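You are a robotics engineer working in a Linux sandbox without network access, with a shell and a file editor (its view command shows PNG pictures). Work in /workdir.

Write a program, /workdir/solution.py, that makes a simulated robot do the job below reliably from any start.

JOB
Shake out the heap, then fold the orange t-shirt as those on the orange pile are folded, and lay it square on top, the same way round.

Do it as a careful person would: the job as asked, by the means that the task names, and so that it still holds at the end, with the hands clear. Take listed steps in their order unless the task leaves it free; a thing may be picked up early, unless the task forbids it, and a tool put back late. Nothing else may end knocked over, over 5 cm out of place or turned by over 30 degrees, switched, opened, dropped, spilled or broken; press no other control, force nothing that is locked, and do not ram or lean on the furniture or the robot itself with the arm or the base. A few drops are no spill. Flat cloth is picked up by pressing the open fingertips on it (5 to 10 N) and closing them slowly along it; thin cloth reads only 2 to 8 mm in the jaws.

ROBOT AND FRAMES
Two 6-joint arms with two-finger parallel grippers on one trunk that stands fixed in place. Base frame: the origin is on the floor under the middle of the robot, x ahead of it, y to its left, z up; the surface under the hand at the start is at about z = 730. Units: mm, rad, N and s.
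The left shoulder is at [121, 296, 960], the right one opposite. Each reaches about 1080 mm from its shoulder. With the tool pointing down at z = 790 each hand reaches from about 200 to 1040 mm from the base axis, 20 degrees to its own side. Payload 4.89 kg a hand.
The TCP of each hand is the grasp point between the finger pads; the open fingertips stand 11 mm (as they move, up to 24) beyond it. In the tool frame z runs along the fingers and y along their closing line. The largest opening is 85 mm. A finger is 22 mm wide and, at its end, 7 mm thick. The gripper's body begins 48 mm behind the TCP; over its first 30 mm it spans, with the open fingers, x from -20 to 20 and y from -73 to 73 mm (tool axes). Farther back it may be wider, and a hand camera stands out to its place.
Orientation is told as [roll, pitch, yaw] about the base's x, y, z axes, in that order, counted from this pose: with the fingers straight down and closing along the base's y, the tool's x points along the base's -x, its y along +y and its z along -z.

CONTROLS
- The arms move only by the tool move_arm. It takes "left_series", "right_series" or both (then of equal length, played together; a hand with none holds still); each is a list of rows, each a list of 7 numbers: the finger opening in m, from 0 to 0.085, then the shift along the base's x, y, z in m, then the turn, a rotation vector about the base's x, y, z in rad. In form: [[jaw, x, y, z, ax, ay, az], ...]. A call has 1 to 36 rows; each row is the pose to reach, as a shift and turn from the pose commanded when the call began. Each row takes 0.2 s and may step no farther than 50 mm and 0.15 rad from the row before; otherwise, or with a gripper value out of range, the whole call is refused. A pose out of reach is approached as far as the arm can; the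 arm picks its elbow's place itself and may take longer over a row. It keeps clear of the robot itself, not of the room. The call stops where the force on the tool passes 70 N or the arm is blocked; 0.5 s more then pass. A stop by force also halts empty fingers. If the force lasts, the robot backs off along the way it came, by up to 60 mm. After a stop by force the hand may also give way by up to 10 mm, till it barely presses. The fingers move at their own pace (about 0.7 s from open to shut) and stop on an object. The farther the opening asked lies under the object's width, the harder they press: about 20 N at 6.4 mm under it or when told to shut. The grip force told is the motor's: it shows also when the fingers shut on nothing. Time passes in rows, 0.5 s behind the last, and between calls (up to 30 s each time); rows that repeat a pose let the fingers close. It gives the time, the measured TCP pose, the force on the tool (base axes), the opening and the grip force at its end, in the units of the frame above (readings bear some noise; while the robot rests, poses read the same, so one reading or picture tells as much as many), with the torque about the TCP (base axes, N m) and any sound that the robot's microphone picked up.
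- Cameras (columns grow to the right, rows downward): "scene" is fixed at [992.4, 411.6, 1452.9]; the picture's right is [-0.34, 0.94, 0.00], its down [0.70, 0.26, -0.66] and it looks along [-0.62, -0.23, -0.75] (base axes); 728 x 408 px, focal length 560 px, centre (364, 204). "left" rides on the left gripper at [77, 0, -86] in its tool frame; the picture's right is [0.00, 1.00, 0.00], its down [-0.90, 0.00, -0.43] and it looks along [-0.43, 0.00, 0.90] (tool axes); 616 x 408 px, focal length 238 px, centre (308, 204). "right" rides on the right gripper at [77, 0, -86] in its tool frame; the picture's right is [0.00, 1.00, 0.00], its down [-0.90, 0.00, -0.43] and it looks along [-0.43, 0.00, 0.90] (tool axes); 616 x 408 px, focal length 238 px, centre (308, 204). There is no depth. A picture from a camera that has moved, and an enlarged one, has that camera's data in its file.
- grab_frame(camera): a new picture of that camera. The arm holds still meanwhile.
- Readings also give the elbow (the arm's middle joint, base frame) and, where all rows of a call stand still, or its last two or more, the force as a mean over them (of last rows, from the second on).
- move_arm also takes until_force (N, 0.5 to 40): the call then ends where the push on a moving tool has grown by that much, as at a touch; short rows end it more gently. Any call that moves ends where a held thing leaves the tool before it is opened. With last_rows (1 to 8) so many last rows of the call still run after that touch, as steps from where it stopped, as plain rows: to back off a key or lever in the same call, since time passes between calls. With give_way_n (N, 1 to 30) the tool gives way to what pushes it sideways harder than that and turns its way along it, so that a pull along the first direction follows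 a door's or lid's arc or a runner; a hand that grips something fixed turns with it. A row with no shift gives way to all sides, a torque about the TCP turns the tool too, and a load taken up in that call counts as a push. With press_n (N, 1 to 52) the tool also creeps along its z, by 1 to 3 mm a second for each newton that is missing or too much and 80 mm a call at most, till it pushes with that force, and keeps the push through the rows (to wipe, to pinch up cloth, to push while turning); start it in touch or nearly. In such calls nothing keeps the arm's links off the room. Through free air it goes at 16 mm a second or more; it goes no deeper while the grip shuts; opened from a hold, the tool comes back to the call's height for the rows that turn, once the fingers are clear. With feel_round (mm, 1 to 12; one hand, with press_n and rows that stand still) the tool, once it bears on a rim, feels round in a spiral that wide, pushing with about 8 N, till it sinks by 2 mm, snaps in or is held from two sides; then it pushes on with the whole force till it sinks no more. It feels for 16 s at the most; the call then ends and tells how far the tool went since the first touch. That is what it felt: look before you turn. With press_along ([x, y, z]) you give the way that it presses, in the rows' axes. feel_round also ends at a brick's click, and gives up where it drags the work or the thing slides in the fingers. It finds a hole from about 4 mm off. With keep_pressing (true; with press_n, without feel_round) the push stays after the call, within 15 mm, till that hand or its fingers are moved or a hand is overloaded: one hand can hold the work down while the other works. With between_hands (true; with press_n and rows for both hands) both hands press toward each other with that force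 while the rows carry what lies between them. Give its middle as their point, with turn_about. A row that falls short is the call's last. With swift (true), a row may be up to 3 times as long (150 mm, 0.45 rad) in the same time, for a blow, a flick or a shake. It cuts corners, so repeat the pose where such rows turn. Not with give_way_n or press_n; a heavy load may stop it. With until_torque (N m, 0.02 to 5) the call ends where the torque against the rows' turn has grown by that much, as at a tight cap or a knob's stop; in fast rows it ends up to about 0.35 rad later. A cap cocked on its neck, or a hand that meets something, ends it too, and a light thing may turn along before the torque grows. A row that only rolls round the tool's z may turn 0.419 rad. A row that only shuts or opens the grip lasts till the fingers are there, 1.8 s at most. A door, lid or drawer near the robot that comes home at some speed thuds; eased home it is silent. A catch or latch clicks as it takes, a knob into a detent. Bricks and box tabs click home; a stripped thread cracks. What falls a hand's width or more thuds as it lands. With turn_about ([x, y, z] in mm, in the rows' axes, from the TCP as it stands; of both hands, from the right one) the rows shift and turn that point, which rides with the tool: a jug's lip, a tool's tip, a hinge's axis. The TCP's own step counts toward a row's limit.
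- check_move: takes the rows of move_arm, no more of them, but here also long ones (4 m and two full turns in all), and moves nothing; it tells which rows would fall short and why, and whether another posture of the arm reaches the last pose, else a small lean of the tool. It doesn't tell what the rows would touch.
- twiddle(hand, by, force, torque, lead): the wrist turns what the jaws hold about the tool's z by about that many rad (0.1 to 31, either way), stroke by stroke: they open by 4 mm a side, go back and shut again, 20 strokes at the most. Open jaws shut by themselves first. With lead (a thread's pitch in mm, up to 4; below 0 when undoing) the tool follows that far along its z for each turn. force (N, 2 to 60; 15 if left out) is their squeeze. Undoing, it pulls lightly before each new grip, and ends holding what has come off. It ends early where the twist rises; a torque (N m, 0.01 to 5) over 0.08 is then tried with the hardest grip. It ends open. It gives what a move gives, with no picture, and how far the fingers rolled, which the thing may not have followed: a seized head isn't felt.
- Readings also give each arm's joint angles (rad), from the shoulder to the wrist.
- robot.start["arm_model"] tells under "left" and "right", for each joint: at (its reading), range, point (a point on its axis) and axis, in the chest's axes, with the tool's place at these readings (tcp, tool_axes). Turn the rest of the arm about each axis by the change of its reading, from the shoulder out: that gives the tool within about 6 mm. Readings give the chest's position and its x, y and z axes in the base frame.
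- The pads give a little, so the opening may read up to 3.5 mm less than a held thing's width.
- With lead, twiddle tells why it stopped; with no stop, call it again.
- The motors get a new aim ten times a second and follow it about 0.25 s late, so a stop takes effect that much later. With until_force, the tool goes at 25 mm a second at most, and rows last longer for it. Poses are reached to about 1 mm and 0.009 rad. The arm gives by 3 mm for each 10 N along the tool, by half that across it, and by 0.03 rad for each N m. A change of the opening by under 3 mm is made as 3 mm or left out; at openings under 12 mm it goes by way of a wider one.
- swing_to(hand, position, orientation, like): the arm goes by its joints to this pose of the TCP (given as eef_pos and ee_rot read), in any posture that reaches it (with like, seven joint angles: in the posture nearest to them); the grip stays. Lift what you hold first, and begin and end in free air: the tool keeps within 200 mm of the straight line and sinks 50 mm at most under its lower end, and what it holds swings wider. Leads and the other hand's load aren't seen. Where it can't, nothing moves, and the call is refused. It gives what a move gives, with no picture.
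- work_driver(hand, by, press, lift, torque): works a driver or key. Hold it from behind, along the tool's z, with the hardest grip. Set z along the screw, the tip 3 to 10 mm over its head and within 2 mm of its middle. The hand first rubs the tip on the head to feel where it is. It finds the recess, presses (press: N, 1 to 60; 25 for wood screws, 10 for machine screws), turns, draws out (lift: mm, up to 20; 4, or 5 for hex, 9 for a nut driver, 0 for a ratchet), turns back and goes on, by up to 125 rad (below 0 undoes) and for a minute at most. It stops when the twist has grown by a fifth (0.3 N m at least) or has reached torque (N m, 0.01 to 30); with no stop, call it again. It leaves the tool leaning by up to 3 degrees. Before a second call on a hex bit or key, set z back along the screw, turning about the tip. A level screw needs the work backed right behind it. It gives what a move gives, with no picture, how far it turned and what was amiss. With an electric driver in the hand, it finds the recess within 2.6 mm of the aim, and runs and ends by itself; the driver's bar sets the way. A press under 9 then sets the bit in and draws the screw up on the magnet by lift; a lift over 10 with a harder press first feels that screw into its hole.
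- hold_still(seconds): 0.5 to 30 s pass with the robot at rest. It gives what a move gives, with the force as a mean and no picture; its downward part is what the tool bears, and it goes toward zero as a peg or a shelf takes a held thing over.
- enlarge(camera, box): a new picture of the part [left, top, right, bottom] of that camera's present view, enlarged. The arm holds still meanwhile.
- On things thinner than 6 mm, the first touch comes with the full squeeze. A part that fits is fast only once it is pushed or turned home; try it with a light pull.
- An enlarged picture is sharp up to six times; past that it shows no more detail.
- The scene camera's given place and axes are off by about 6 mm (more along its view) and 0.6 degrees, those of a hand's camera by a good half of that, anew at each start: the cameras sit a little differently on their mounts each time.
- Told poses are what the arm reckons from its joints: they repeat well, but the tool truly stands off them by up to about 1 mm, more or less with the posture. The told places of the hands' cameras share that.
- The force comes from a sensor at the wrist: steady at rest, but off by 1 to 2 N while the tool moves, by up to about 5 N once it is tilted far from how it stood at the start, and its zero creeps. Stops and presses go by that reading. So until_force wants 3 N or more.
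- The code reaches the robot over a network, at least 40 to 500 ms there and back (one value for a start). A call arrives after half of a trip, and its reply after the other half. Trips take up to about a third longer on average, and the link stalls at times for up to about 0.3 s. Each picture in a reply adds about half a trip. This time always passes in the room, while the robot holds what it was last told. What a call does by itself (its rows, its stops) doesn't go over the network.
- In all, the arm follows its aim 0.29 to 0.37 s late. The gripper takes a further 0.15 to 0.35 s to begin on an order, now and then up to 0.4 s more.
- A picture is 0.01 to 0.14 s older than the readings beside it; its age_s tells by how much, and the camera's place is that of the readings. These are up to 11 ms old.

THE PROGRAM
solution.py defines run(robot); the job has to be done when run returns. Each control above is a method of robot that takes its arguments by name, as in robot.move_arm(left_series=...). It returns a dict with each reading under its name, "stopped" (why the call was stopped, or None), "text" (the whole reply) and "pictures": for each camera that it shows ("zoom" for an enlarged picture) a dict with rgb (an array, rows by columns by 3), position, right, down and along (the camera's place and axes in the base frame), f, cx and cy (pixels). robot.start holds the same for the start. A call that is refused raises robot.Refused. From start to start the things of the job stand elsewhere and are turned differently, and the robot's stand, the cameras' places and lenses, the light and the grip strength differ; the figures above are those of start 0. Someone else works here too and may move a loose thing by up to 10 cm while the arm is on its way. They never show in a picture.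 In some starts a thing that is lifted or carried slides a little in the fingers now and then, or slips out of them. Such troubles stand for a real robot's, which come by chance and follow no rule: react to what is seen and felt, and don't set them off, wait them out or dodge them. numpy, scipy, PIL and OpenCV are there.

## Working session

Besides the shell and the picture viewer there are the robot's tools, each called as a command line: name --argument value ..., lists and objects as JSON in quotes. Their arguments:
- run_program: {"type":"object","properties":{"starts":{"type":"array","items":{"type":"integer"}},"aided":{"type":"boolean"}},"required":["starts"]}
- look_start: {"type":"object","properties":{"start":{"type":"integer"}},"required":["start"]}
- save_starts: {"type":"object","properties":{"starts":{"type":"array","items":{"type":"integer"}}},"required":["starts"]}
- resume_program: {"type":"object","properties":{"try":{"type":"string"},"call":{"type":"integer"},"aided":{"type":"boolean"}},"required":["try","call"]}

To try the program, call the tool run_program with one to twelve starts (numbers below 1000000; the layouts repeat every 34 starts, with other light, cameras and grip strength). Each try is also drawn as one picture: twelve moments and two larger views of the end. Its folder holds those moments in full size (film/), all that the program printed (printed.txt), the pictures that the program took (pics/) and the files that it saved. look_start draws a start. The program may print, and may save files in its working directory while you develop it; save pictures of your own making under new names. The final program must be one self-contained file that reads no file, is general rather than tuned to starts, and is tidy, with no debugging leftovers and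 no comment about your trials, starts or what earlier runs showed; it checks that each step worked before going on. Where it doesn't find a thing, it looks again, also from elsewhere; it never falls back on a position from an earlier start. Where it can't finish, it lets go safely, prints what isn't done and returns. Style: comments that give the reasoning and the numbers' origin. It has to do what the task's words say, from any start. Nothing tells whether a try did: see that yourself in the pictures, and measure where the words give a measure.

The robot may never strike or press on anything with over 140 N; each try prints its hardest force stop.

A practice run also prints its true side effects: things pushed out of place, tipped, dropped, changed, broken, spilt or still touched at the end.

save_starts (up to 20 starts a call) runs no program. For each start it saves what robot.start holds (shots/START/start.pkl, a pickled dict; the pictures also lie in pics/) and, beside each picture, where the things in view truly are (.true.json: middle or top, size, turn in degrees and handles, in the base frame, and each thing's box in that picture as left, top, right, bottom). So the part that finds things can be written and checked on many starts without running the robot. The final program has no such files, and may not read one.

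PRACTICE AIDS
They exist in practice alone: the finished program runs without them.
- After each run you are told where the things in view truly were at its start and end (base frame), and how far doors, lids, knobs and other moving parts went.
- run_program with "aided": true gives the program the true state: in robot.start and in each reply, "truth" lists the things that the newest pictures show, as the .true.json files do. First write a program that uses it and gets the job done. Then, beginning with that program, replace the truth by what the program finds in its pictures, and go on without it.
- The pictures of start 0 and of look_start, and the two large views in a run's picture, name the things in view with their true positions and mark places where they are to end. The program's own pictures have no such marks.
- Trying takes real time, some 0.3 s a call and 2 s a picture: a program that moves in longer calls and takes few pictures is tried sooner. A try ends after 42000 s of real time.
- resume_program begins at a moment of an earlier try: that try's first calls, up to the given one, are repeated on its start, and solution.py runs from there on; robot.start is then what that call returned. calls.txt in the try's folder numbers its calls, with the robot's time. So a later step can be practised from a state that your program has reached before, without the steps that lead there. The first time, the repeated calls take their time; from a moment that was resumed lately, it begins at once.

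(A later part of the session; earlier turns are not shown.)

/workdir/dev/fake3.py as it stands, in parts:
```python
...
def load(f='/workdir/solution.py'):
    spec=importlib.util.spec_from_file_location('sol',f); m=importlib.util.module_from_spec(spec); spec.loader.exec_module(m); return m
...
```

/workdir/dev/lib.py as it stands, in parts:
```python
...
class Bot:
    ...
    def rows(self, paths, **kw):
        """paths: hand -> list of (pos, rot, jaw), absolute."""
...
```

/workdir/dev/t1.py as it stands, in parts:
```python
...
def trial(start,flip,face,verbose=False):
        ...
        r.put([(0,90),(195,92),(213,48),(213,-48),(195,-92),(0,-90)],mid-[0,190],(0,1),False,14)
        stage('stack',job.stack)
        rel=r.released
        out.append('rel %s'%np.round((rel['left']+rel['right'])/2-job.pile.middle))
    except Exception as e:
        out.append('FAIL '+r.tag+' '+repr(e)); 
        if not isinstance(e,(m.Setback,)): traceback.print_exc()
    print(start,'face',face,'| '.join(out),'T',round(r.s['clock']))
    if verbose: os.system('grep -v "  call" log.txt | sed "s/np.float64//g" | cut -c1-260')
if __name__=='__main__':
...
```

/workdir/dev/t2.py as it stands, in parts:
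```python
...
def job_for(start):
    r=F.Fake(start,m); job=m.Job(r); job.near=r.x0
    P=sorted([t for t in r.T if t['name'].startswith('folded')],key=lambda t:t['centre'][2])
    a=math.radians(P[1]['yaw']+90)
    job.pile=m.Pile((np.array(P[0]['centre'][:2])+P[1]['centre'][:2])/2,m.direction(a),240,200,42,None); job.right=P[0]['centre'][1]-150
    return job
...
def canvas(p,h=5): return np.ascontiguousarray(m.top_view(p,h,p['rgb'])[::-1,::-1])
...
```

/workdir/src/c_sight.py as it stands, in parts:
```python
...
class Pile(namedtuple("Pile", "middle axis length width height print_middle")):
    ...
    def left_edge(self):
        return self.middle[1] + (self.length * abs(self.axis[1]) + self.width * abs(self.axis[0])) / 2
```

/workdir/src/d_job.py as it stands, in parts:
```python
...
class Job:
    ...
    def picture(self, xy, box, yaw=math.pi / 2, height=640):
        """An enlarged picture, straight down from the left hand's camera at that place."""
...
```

run_program --starts '[38,45,66,53,37,59]' --aided true

```text
start 38: the program ran to its end; ended at 202 s after 81 calls; force stops 0; side effects: none; picture: runs/016_start38/film.png
truly, at the start (base frame, mm): orange t-shirt middle [652.0, 394.0, 763.0], its own corners (two of the hem, then the upper outer ends) [[647.0, 350.0, 731.0], [641.0, 405.0, 732.0], [646.0, 510.0, 731.0], [715.0, 367.0, 733.0]], the middle of its top edge [649.0, 427.0, 782.0], 18% lying open; folded orange t-shirt middle [593.0, 55.0, 761.0], turned -68.0 degrees; folded orange t-shirt middle [600.0, 63.0, 740.0], turned -70.0 degrees; round brush middle [443.0, 663.0, 781.0], turned -95.0 degrees; rod oil bottle middle [447.0, 712.0, 786.0], turned -95.0 degrees; sheet cleaner bottle middle [452.0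, 766.0, 789.0], turned -95.0 degrees; caddy middle [450.0, 740.0, 746.0], turned -95.0 degrees; glue stick middle [457.0, 818.0, 778.0], turned -95.0 degrees
truly, at the end (base frame, mm): orange t-shirt middle [575.0, 50.0, 784.0], its own corners (two of the hem, then the upper outer ends) [[618.0, 173.0, 738.0], [658.0, -21.0, 751.0], [625.0, 64.0, 778.0], [641.0, 61.0, 777.0]], the middle of its top edge [677.0, 86.0, 773.0], 32% lying open; folded orange t-shirt middle [592.0, 55.0, 761.0], turned -68.0 degrees; folded orange t-shirt middle [600.0, 63.0, 740.0], turned -70.0 degrees
Not done: the shirt is not folded neatly on the pile, because the shirt does not lie square on the pile

start 45: the program ran to its end; ended at 405 s after 165 calls; force stops 0; side effects: none; picture: runs/016_start45/film.png
truly, at the start (base frame, mm): orange t-shirt middle [752.0, 394.0, 763.0], its own corners (two of the hem, then the upper outer ends) [[747.0, 350.0, 731.0], [741.0, 405.0, 732.0], [746.0, 510.0, 731.0], [815.0, 367.0, 733.0]], the middle of its top edge [749.0, 427.0, 782.0], 18% lying open; folded orange t-shirt middle [682.0, 11.0, 761.0], turned -68.0 degrees; folded orange t-shirt middle [690.0, 19.0, 740.0], turned -70.0 degrees; round brush middle [591.0, 745.0, 781.0], turned -102.0 degrees
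truly, at the end (base frame, mm): orange t-shirt middle [688.0, 10.0, 782.0], its own corners (two of the hem, then the upper outer ends) [[672.0, 113.0, 760.0], [724.0, -97.0, 780.0], [790.0, 51.0, 774.0], [761.0, 50.0, 773.0]], the middle of its top edge [796.0, 62.0, 752.0], 36% lying open; folded orange t-shirt middle [681.0, 4.0, 761.0], turned -70.0 degrees; folded orange t-shirt middle [690.0, 15.0, 740.0], turned -72.0 degrees
Starting over: the first fold is not straight
  return _methods._mean(a, axis=axis, dtype=dtype,
  ret = ret.dtype.type(ret / rcount)
Not done: the shirt is not folded neatly on the pile, because the shirt does not lie square on the pile

start 66: the program ran to its end; ended at 184 s after 73 calls; force stops 0; side effects: none; picture: runs/016_start66/film.png
truly, at the start (base frame, mm): orange t-shirt middle [652.0, 294.0, 763.0], its own corners (two of the hem, then the upper outer ends) [[647.0, 250.0, 731.0], [641.0, 305.0, 732.0], [646.0, 410.0, 731.0], [715.0, 267.0, 733.0]], the middle of its top edge [649.0, 327.0, 782.0], 18% lying open; folded orange t-shirt middle [571.0, -89.0, 761.0], turned -106.0 degrees; folded orange t-shirt middle [580.0, -88.0, 740.0], turned -108.0 degrees; round brush middle [518.0, 688.0, 781.0], turned -96.0 degrees; rod oil bottle middle [524.0, 738.0, 786.0], turned -96.0 degrees; sheet cleaner bottle middle [530.0, 791.0, 789.0], turned -96.0 degrees; caddy middle [527.0, 766.0, 746.0], turned -96.0 degrees; glue stick middle [536.0, 843.0, 778.0], turned -96.0 degrees
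truly, at the end (base frame, mm): orange t-shirt middle [556.0, -84.0, 787.0], its own corners (two of the hem, then the upper outer ends) [[645.0, -40.0, 778.0], [610.0, -173.0, 775.0], [610.0, -73.0, 786.0], [603.0, -133.0, 793.0]], the middle of its top edge [663.0, -110.0, 773.0], 29% lying open; folded orange t-shirt middle [570.0, -89.0, 761.0], turned -106.0 degrees; folded orange t-shirt middle [580.0, -88.0, 740.0], turned -108.0 degrees

start 53: the program ran to its end; ended at 419 s after 136 calls; force stops 0; side effects: none; picture: runs/016_start53/film.png
truly, at the start (base frame, mm): orange t-shirt middle [658.0, 426.0, 763.0], its own corners (two of the hem, then the upper outer ends) [[663.0, 470.0, 731.0], [669.0, 415.0, 732.0], [664.0, 310.0, 731.0], [595.0, 453.0, 733.0]], the middle of its top edge [661.0, 393.0, 782.0], 18% lying open; folded orange t-shirt middle [591.0, 57.0, 761.0], turned -112.0 degrees; folded orange t-shirt middle [600.0, 61.0, 740.0], turned -115.0 degrees; round brush middle [516.0, 822.0, 781.0], turned -72.0 degrees; rod oil bottle middle [501.0, 870.0, 786.0], turned -72.0 degrees; caddy middle [493.0, 896.0, 746.0], turned -72.0 degrees; sheet cleaner bottle middle [485.0, 921.0, 789.0], turned -72.0 degrees
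truly, at the end (base frame, mm): orange t-shirt middle [588.0, 59.0, 785.0], its own corners (two of the hem, then the upper outer ends) [[653.0, 142.0, 732.0], [557.0, -48.0, 770.0], [651.0, 49.0, 781.0], [628.0, 24.0, 773.0]], the middle of its top edge [704.0, 11.0, 768.0], 34% lying open; folded orange t-shirt middle [593.0, 57.0, 761.0], turned -113.0 degrees; folded orange t-shirt middle [600.0, 61.0, 740.0], turned -115.0 degrees
Starting over: the fingers shut on nothing
Not done: the shirt is not folded neatly on the pile, because the shirt does not lie square on the pile

start 37: the program ran to its end; ended at 165 s after 64 calls; force stops 0; side effects: none; picture: runs/016_start37/film.png
truly, at the start (base frame, mm): orange t-shirt middle [660.0, 418.0, 764.0], its own corners (two of the hem, then the upper outer ends) [[590.0, 410.0, 732.0], [647.0, 421.0, 731.0], [694.0, 321.0, 731.0], [608.0, 494.0, 731.0]], the middle of its top edge [750.0, 395.0, 732.0], 20% lying open; folded orange t-shirt middle [589.0, 0.0, 761.0], turned -89.0 degrees; folded orange t-shirt middle [599.0, 4.0, 740.0], turned -92.0 degrees; round brush middle [467.0, 785.0, 781.0], turned -102.0 degrees; rod oil bottle middle [477.0, 834.0, 786.0], turned -102.0 degrees
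truly, at the end (base frame, mm): orange t-shirt middle [570.0, -15.0, 788.0], its own corners (two of the hem, then the upper outer ends) [[617.0, -21.0, 775.0], [583.0, -95.0, 789.0], [608.0, 12.0, 779.0], [621.0, -39.0, 787.0]], the middle of its top edge [715.0, -1.0, 771.0], 31% lying open; folded orange t-shirt middle [589.0, 0.0, 761.0], turned -89.0 degrees; folded orange t-shirt middle [599.0, 4.0, 740.0], turned -92.0 degrees

start 59: the program ran to its end; ended at 221 s after 86 calls; force stops 0; side effects: none; picture: runs/016_start59/film.png
truly, at the start (base frame, mm): orange t-shirt middle [750.0, 302.0, 764.0], its own corners (two of the hem, then the upper outer ends) [[820.0, 310.0, 732.0], [763.0, 299.0, 731.0], [716.0, 399.0, 731.0], [802.0, 226.0, 731.0]], the middle of its top edge [660.0, 325.0, 732.0], 20% lying open; folded orange t-shirt middle [662.0, -84.0, 761.0], turned -105.0 degrees; folded orange t-shirt middle [671.0, -84.0, 740.0], turned -107.0 degrees; round brush middle [576.0, 699.0, 781.0], turned -58.0 degrees
truly, at the end (base frame, mm): orange t-shirt middle [646.0, -83.0, 784.0], its own corners (two of the hem, then the upper outer ends) [[738.0, -48.0, 778.0], [709.0, -192.0, 776.0], [697.0, -56.0, 777.0], [680.0, -131.0, 787.0]], the middle of its top edge [754.0, -117.0, 773.0], 29% lying open; folded orange t-shirt middle [661.0, -84.0, 761.0], turned -105.0 degrees; folded orange t-shirt middle [671.0, -84.0, 740.0], turned -107.0 degrees
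```

```bash
cd /workdir; for d in runs/016_*; do echo "== $d"; grep -v -e '^picture' -e '^  call' -e '^pile?' -e '^survey' -e '^camera' $d/log.txt | sed 's/np.float64//g; s/array//g' | python3 -c "
import sys,re
for l in sys.stdin: print(re.sub(r'(\d+\.\d)\d+(e-\d+)?',lambda m:'0' if m.group(2) else m.group(1),l.rstrip())[:210])"; done
```

```text
== runs/016_start37
look: area 28372.0 print 376 wall 611.0
ONE {'left': ([750.9, 356.2])}
look: area 49684.0 print 3004 wall 611.0
TWO [726.0, 496.0] [396.0, 180.0]
taut 442.1
look: area 102796.0 print 2360 wall 611.0
hem [638.0, 186.0] [600.0, 486.0] collar [320.1, 208.6] misfit 6.8 length 324.9 True
HEM
look: area 136732.0 print 4792 wall 611.0
hem [758.0, 148.0] [756.0, 452.0] collar [326.9, 300.5] misfit 1.4 length 430.1 True
CREASE {'left': ([356.8, 207.5]), 'right': ([750.0, 216.9 ])} {'left': ((-0.0), (-0)), 'right': ((0.0), (0.1))}
look: area 112392.0 print 12 wall 611.0
side: length 442.1 crease -2.1 1.4 out hem 139.2 out sleeve 146.9
SIDE {'right': ([414.9, 217.1]), 'left': ([403.0, 412.2])} {'right': ([667.1, 221.2]), 'left': ([655.0, 416.4])}
look: area 70800.0 print 0 wall 611.0
side: length 436.3 crease -1.3 0.7 out hem -2.7 out sleeve -3.3
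HALF 438.5 174.9 0.9 {'left': ([691.0, 129.9]), 'right': ([569.4, 147.9])} {'left': ((0.0), (-0.2)), 'right': ((0.0), (0.1))}
travel 396.9 pull 100
look: area 36452.0 print 0 wall 611.0
PACK 215.2 188.6 0.9
FINAL overhang far, near, left, right [21.0, 19.0, 5.0, 23.0] print shift 9.3 10.4 5596
== runs/016_start38
look: area 25968.0 print 0 wall 646.0
ONE {'left': ([635.7 , 508.0])}
look: area 42352.0 print 3100 wall 646.0
TWO [740.0, 572.0] [388.0, 258.0]
taut 468.7
look: area 77760.0 print 12 wall 646.0
TWO [560.0, 232.0] [308.0, 610.0]
taut 438.2
look: area 97688.0 print 292 wall 646.0
hem [640.0, 258.0] [574.0, 564.0] collar [316.5, 312.8] misfit 6.3 length 306.7 False
HEM
look: area 124408.0 print 0 wall 646.0
hem [356.0, 550.0] [350.0, 250.0] collar [751.4, 395.9] misfit 1.5 length 398.5 False
HEM
look: area 137108.0 print 6488 wall 646.0
hem [786.0, 222.0] [778.0, 520.0] collar [364.3, 407.1] misfit 1.6 length 419.3 True
CREASE {'left': ([394.8, 313.8]), 'right': ([776.1, 287.4])} {'left': ((-0.0), (-0)), 'right': ((0.0), (0.6))}
look: area 109168.0 print 0 wall 646.0
side: length 441.5 crease -7.6 1.8 out hem 64.9 out sleeve 147.2
SIDE {'right': ([484.9, 216.9]), 'left': ([388.9, 515.9])} {'right': ([581.7, 216.1]), 'left': ([656.4, 513.7])}
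look: area 73796.0 print 0 wall 646.0
side: length 443.3 crease -5.3 1.5 out hem -2.0 out sleeve -4.2
HALF 446.0 176.0 0.9 {'left': ([683., 210.]), 'right': ([547., 210.])} {'left': ((0.0), (-0.2)), 'right': ((0.0), (0.1))}
travel 405.8 pull 160
look: area 39408.0 print 0 wall 646.0
PACK 234.0 186.0 0.9
FINAL overhang far, near, left, right [-3.6, 11.3, 28.7, 32.8] print shift -2.9 3.9 6456
ROUND the shirt does not lie square on the pile
SETBACK Traceback (most recent call last):
  File "solution.py", line 986, in run
    job.do(rounds=2)
    ~~~~~~^^^^^^^^^^
  File "solution.py", line 972, in do
    return self.check_stack()
           ~~~~~~~~~~~~~~~~^^
  File "solution.py", line 948, in check_stack
    raise Setback("the shirt does not lie square on the pile")
<run_path>.Setback: the shirt does not lie square on the pile

== runs/016_start45
look: area 24768.0 print 0 wall 648.0
ONE {'left': ([737.8, 508.0])}
look: area 61076.0 print 2632 wall 646.0
TWO [806.0, 540.0] [484.0, 200.0]
taut 461.0
look: area 74344.0 print 0 wall 646.0
TWO [576.0, 196.0] [366.0, 570.0]
taut 432.3
look: area 95600.0 print 108 wall 646.0
hem [686.0, 218.0] [596.0, 516.0] collar [358.6, 265.5] misfit 6.3 length 300.1 False
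HEM
look: area 116140.0 print 0 wall 656.6
hem [352.0, 514.0] [362.0, 292.0] collar [753.7, 409.6] misfit 1.6 length 396.8 False
HEM
look: area 106452.0 print 6160 wall 656.6
hem [806.0, 180.0] [812.0, 448.0] collar [429.9, 334.0] misfit 4.6 length 379.6 True
HEM
look: area 120980.0 print 6188 wall 656.6
hem [804.0, 212.0] [786.0, 488.0] collar [393.1, 334.5] misfit 2.6 length 402.2 True
CREASE {'left': ([431.2, 244.3 ]), 'right': ([800.1, 266.8])} {'left': ((0.0), (-0)), 'right': ((0.0), (0.6))}
look: area 89480.0 print 0 wall 656.2
side: length 377.4 crease -3.9 2.2 out hem 70.8 out sleeve 153.9
ROUND the first fold is not straight
look: area 109084.0 print 0 wall 656.2
ONE {'left': ([700.3, 146.2])}
look: area 59072.0 print 1760 wall 656.2
TWO [806.0, 538.0] [440.0, 234.0]
taut 500.5
look: area 96876.0 print 2776 wall 656.2
TWO [696.0, 446.0] [336.0, 180.0]
taut 482.4
look: area 108216.0 print 0 wall 656.2
hem [688.0, 190.0] [686.0, 494.0] collar [366.1, 412.1] misfit 7.5 length 328.5 False
HEM
look: area 137924.0 print 6408 wall 656.2
hem [346.0, 506.0] [360.0, 208.0] collar [759.6, 381.3] misfit 1.4 length 407.3 True
CREASE {'left': ([731.2, 287.1]), 'right': ([363.8, 273.7])} {'left': ((0.0), (-0)), 'right': ((0.0), (-0))}
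look: area 99564.0 print 0 wall 656.2
side: length 422.1 crease -1.5 0.9 out hem 53.6 out sleeve 147.1
SIDE {'right': ([653.0 , 190.9]), 'left': ([767.0, 445.9])} {'right': ([593.3, 190.5]), 'left': ([499.4, 444.1])}
look: area 70276.0 print 0 wall 656.2
side: length 418.4 crease -1.8 1.0 out hem 3.2 out sleeve 3.4
HALF 420.4 186.1 0.9 {'left': ([591.7, 173.8 ]), 'right': ([457.1 , 177.7])} {'left': ((-0.0), (-0.2)), 'right': ((-0.0), (0.1))}
travel 354.5 pull 30
look: area 32460.0 print 0 wall 647.2
PACK 172.0 202.0 0.9
FINAL overhang far, near, left, right [25.7, 5.5, 26.6, 28.7] print shift 46.8 9.0 6112
ROUND the shirt does not lie square on the pile
SETBACK Traceback (most recent call last):
  File "solution.py", line 986, in run
    job.do(rounds=2)
    ~~~~~~^^^^^^^^^^
  File "solution.py", line 972, in do
    return self.check_stack()
           ~~~~~~~~~~~~~~~~^^
  File "solution.py", line 948, in check_stack
    raise Setback("the shirt does not lie square on the pile")
<run_path>.Setback: the shirt does not lie square on the pile

== runs/016_start53
look: area 26280.0 print 0 wall 704.0
ONE {'left': ([675.0, 305.9])}
look: area 70052.0 print 0 wall 704.0
TWO [716.0, 588.0] [404.0, 196.0]
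taut 508.5
look: area 97908.0 print 0 wall 704.0
TWO [624.0, 262.0] [306.0, 636.0]
taut 490.3
look: area 108860.0 print 0 wall 704.0
hem [644.0, 210.0] [632.0, 520.0] collar [315.2, 430.5] misfit 6.9 length 329.4 False
HEM
look: area 130916.0 print 0 wall 704.0
hem [348.0, 562.0] [348.0, 262.0] collar [753.7, 424.0] misfit 1.3 length 405.9 False
HEM
look: area 138172.0 print 6240 wall 704.0
hem [808.0, 240.0] [798.0, 542.0] collar [375.3, 399.4] misfit 2.5 length 427.8 True
CREASE {'left': ([408.9, 306.8]), 'right': ([794.1, 306.8])} {'left': ((0.0), (-0)), 'right': ((0.4), (0.6))}
look: area 113900.0 print 0 wall 704.0
side: length 434.1 crease -2.3 1.3 out hem 145.3 out sleeve 141.9
SIDE {'right': ([400.9, 288.7]), 'left': ([400.8, 535.7])} {'right': ([666.0, 281.2]), 'left': ([657.7, 528.4])}
look: area 76024.0 print 0 wall 704.0
side: length 437.1 crease -3.7 2.4 out hem 5.1 out sleeve 10.4
HALF 442.0 194.0 0.9 {'left': ([681.9, 220.  ]), 'right': ([555., 230.])} {'left': ((0.0), (-0.2)), 'right': ((0.0), (0.1))}
travel 396.6 pull 170
look: area 39028.0 print 0 wall 704.0
PACK 223.6 196.6 0.9
ROUND the fingers shut on nothing
look: area 37320.0 print 1120 wall 704.0
ONE {'left': ([500.2, 169.0])}
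look: area 57220.0 print 0 wall 704.0
TWO [750.0, 582.0] [386.0, 266.0]
taut 478.6
look: area 115472.0 print 0 wall 704.0
hem [632.0, 222.0] [650.0, 536.0] collar [308.3, 432.6] misfit 7.2 length 337.0 False
HEM
look: area 133192.0 print 6248 wall 704.0
hem [340.0, 558.0] [356.0, 254.0] collar [747.1, 400.1] misfit 1.9 length 399.2 True
CREASE {'left': ([710.9, 308.3]), 'right': ([360.1, 322.6])} {'left': ((-0.0), (-0)), 'right': ((0.0), (-0))}
look: area 98124.0 print 0 wall 704.0
side: length 395.2 crease -10.4 1.6 out hem 65.6 out sleeve 157.5
SIDE {'right': ([661.0, 250.9]), 'left': ([779.0, 483.9])} {'right': ([589.7, 250.3]), 'left': ([490.8, 481.5])}
look: area 62316.0 print 0 wall 704.0
side: length 395.3 crease -12.5 2.9 out hem -8.9 out sleeve -8.2
HALF 399.8 180.5 0.9 {'left': ([571.7, 235.4]), 'right': ([442.0, 230.0])} {'left': ((-0.0), (-0.2)), 'right': ((-0.0), (0.1))}
travel 312.6 pull 40
look: area 40124.0 print 0 wall 704.0
PACK 234.0 210.0 0.8
FINAL overhang far, near, left, right [13.9, 6.7, 31.6, 25.5] print shift 30.2 3.7 6728
ROUND the shirt does not lie square on the pile
SETBACK Traceback (most recent call last):
  File "solution.py", line 986, in run
    job.do(rounds=2)
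    ~~~~~~^^^^^^^^^^
  File "solution.py", line 972, in do
    return self.check_stack()
           ~~~~~~~~~~~~~~~~^^
  File "solution.py", line 948, in check_stack
    raise Setback("the shirt does not lie square on the pile")
<run_path>.Setback: the shirt does not lie square on the pile

== runs/016_start59
look: area 28272.0 print 84 wall 550.7
ONE {'left': ([812.0, 220.0])}
look: area 53008.0 print 0 wall 550.7
ONE {'left': ([565.6, 124.2])}
look: area 63732.0 print 1372 wall 550.7
TWO [798.0, 432.0] [486.0, 44.0]
taut 495.6
look: area 89952.0 print 16 wall 550.7
TWO [658.0, 120.0] [364.0, 486.0]
taut 482.2
look: area 107044.0 print 8 wall 550.7
hem [676.0, 48.0] [686.0, 356.0] collar [358.6, 155.6] misfit 6.8 length 325.7 False
HEM
look: area 134024.0 print 0 wall 550.7
hem [354.0, 406.0] [350.0, 108.0] collar [756.2, 250.8] misfit 3.1 length 404.2 False
HEM
look: area 138316.0 print 7408 wall 550.7
hem [806.0, 92.0] [800.0, 384.0] collar [381.7, 266.1] misfit 2.1 length 422.2 True
CREASE {'left': ([406.7, 171.5]), 'right': ([798.0, 154.3])} {'left': ((-0.0), (-0)), 'right': ((0.0), (0.1))}
look: area 111784.0 print 0 wall 550.7
side: length 440.1 crease -2.9 1.9 out hem 69.8 out sleeve 160.3
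SIDE {'right': ([478.9,  74.8]), 'left': ([376.9, 381.8])} {'right': ([585.8 ,  73.2]), 'left': ([670.7, 377.2])}
look: area 75492.0 print 0 wall 550.7
side: length 437.9 crease -3.3 1.9 out hem 7.1 out sleeve 1.5
HALF 439.5 183.4 0.9 {'left': ([681.3,  68.0]), 'right': ([540.2,  71.9])} {'left': ((-0.0), (-0.1)), 'right': ((-0.0), (0.1))}
travel 390.4 pull 0
look: area 37836.0 print 0 wall 550.7
PACK 217.3 184.6 0.9
FINAL overhang far, near, left, right [-1.2, 11.3, 10.3, 14.4] print shift 3.3 -4.6 6656
== runs/016_start66
look: area 25920.0 print 0 wall 547.9
ONE {'left': ([637.3, 408.0])}
look: area 65584.0 print 2752 wall 547.9
TWO [724.0, 436.0] [428.0, 84.0]
taut 483.8
look: area 74392.0 print 0 wall 547.9
TWO [564.0, 110.0] [322.0, 450.0]
taut 416.6
look: area 99120.0 print 1316 wall 547.9
hem [640.0, 98.0] [586.0, 406.0] collar [310.5, 169.2] misfit 6.5 length 313.6 True
HEM
look: area 140460.0 print 5332 wall 547.9
hem [768.0, 82.0] [778.0, 378.0] collar [342.1, 255.8] misfit 1.0 length 431.6 True
CREASE {'left': ([374.9, 163.6]), 'right': ([758.1, 147.4])} {'left': ((-0.0), (-0)), 'right': ((-0.0), (-0))}
look: area 111536.0 print 0 wall 547.9
side: length 440.6 crease -3.2 1.1 out hem 70.5 out sleeve 153.8
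SIDE {'right': ([474.9,  66.8]), 'left': ([384.9, 369.8])} {'right': ([590.6,  64.6]), 'left': ([665.7, 364.4])}
look: area 73948.0 print 0 wall 547.9
side: length 441.4 crease -3.1 0.8 out hem -0.2 out sleeve -2.8
HALF 443.4 178.7 0.9 {'left': ([675.8,  57.8]), 'right': ([538.7,  57.7])} {'left': ((-0.0), (-0.2)), 'right': ((-0.0), (0.1))}
travel 405.8 pull 10
look: area 36000.0 print 0 wall 547.9
PACK 219.0 177.6 0.9
FINAL overhang far, near, left, right [-0.6, 10.2, 17.1, 14.4] print shift 6.4 0.7 5196
```

```bash
cd /workdir; ls runs/016_start66; cat > dev/fin.py <<'EOF'
"""Per run: last picture (close top view) and scene picture."""
import pickle,cv2,numpy as np,sys,glob
ims=[]
for d in sys.argv[1:]:
    ps=sorted(glob.glob(d+'/p[0-9][0-9].pkl'))
    a=cv2.resize(pickle.load(open(ps[-1],'rb'))['rgb'],(616,408))[:,60:556].copy()
    cv2.putText(a,d[5:],(5,20),0,0.7,(255,255,0),2)
    try:
        s=pickle.load(open(d+'/scene.pkl','rb'))['rgb']
        b=cv2.resize(s[120:408,0:350],(496,408),interpolation=cv2.INTER_CUBIC)
    except Exception: b=np.zeros_like(a)
    ims.append(np.hstack([a,b]))
while len(ims)%2: ims.append(np.zeros_like(ims[0]))
cv2.imwrite('view/a.png',np.vstack([np.hstack(ims[i:i+2]) for i in range(0,len(ims),2)])[...,::-1])
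EOF
python3 dev/fin.py runs/016_*
```

```text
calls.txt
film
film.png
log.txt
p01.pkl
p02.pkl
p03.pkl
p04.pkl
p05.pkl
p06.pkl
p07.pkl
p08.pkl
p09.pkl
p10.pkl
p11.pkl
p12.pkl
p13.pkl
p14.pkl
pics
printed.txt
scene.pkl
solution.py
```

View /workdir/view/a.png

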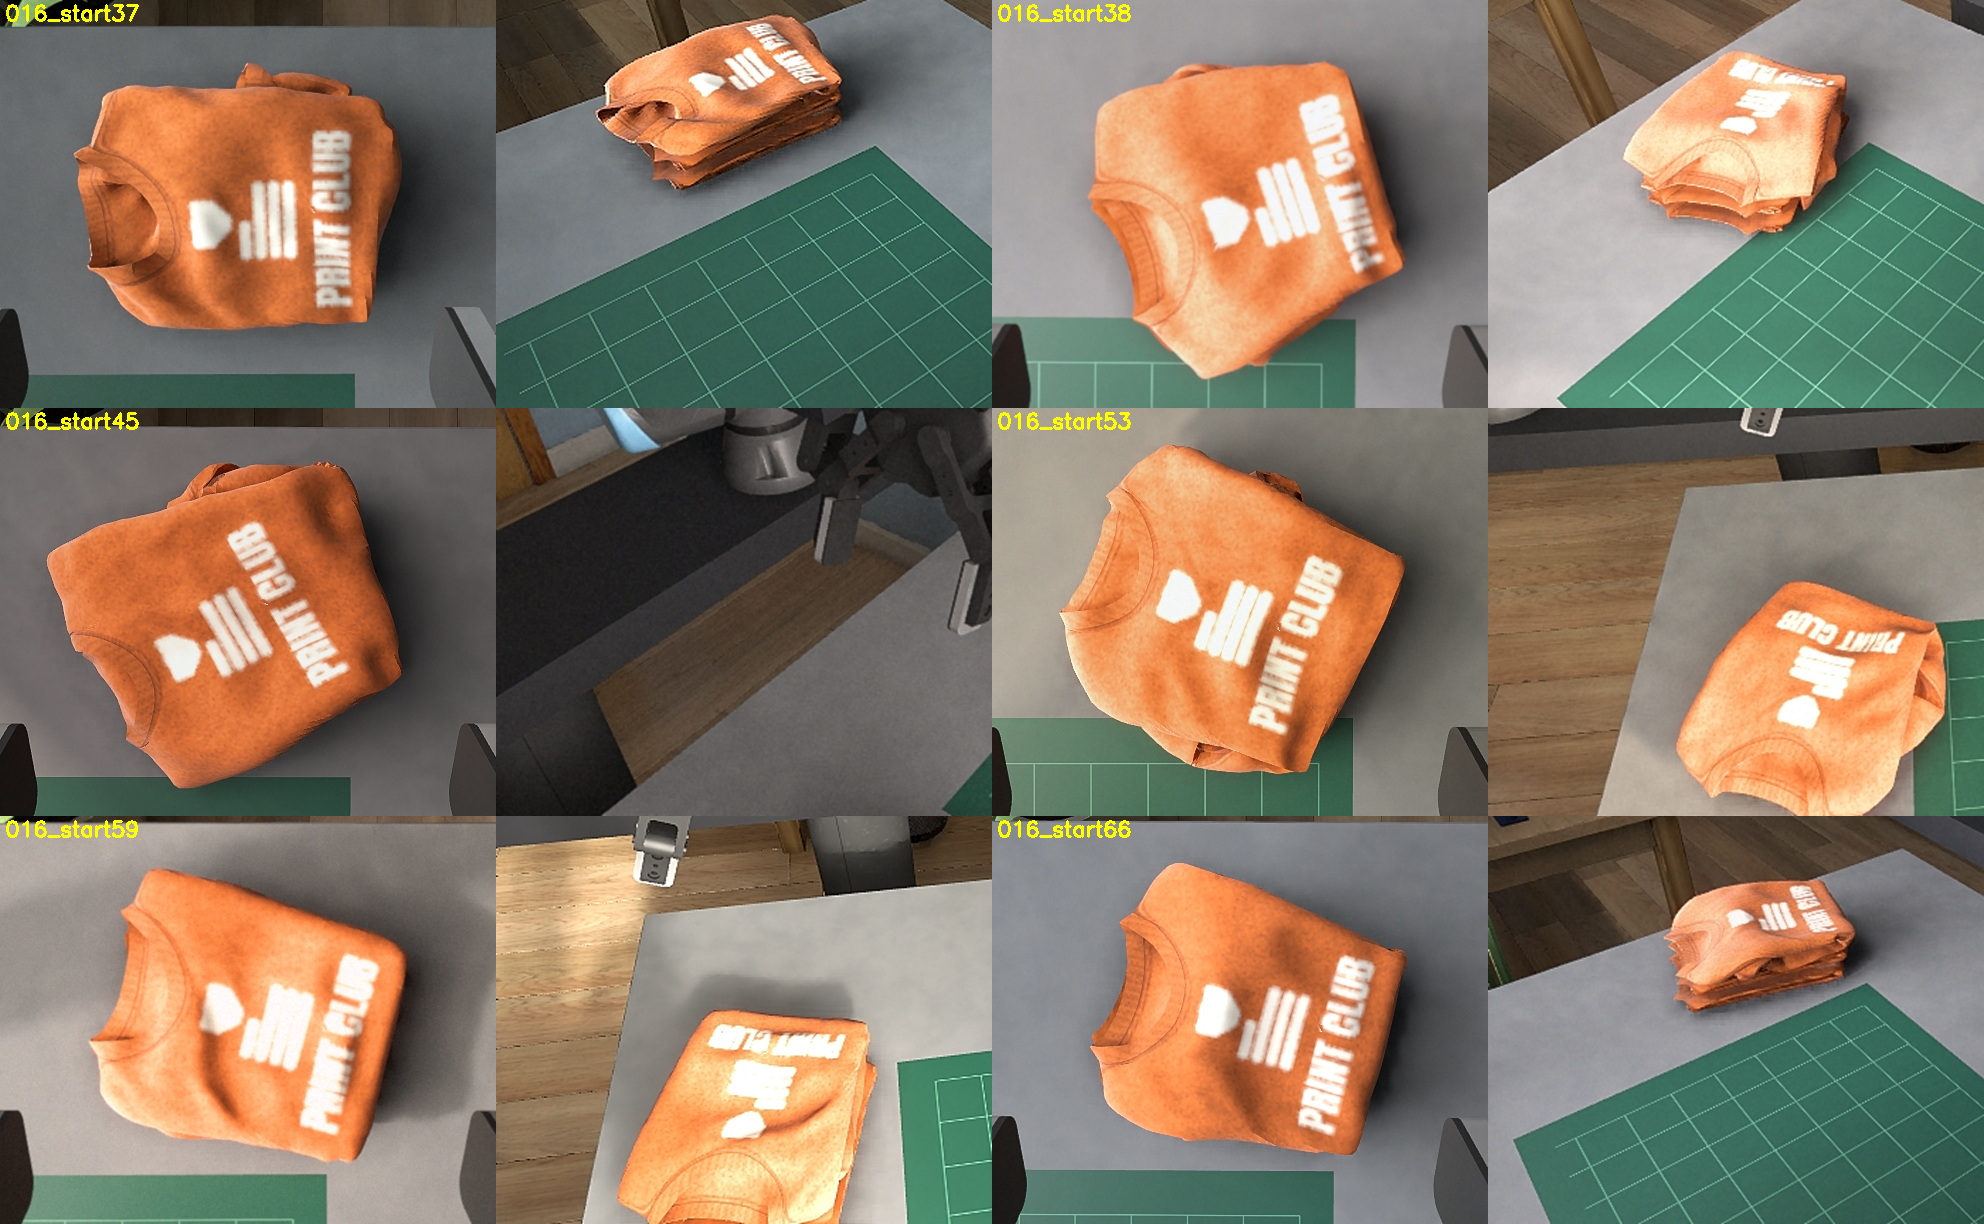

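```bash
cd /workdir; cat > dev/stages.py <<'EOF'
"""Per run one row: the last K looks at the lane as top views (wide pictures only)."""
import sys; sys.path.insert(0,'/workdir/dev')
import t2,glob,pickle,numpy as np,cv2
m=t2.m
def wide(d):
    out=[]
    for f in sorted(glob.glob(d+'/p[0-9][0-9].pkl')):
        p=pickle.load(open(f,'rb'))
        if p['position'][2]>1340: out.append((f[-7:-4],p))
    return out
def crop(p,name,e,S=1.0,h=5):
    im=t2.canvas(p,h); c0=int((900-(e+500))/2); im=im[125:415,c0:c0+280]
    im=cv2.resize(im,None,fx=S,fy=S,interpolation=cv2.INTER_CUBIC); cv2.putText(im,name,(3,14),0,0.5,(255,255,0),1); return im
if __name__=='__main__':
    K=int(sys.argv[1]); S=float(sys.argv[2]); rows=[]
    for d in sys.argv[3:]:
        skip=0
        if ':' in d: d,skip=d.split(':'); skip=int(skip)
        s=int(d.split('start')[1]); e=t2.job_for(s%34).pile.left_edge()
        W=wide(d); W=W[:len(W)-skip][-K:]
        ims=[crop(p,d[5:].replace('start','')+' '+n,e,S) for n,p in W]
        while len(ims)<K: ims.append(np.zeros_like(ims[0]))
        rows.append(np.hstack(ims))
    cv2.imwrite('view/a.png',np.vstack(rows)[...,::-1])
EOF
python3 dev/stages.py 5 1.35 runs/016_start37 runs/016_start38 runs/016_start45 runs/016_start53 runs/016_start59 runs/016_start66
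```

```text
(no output)
```

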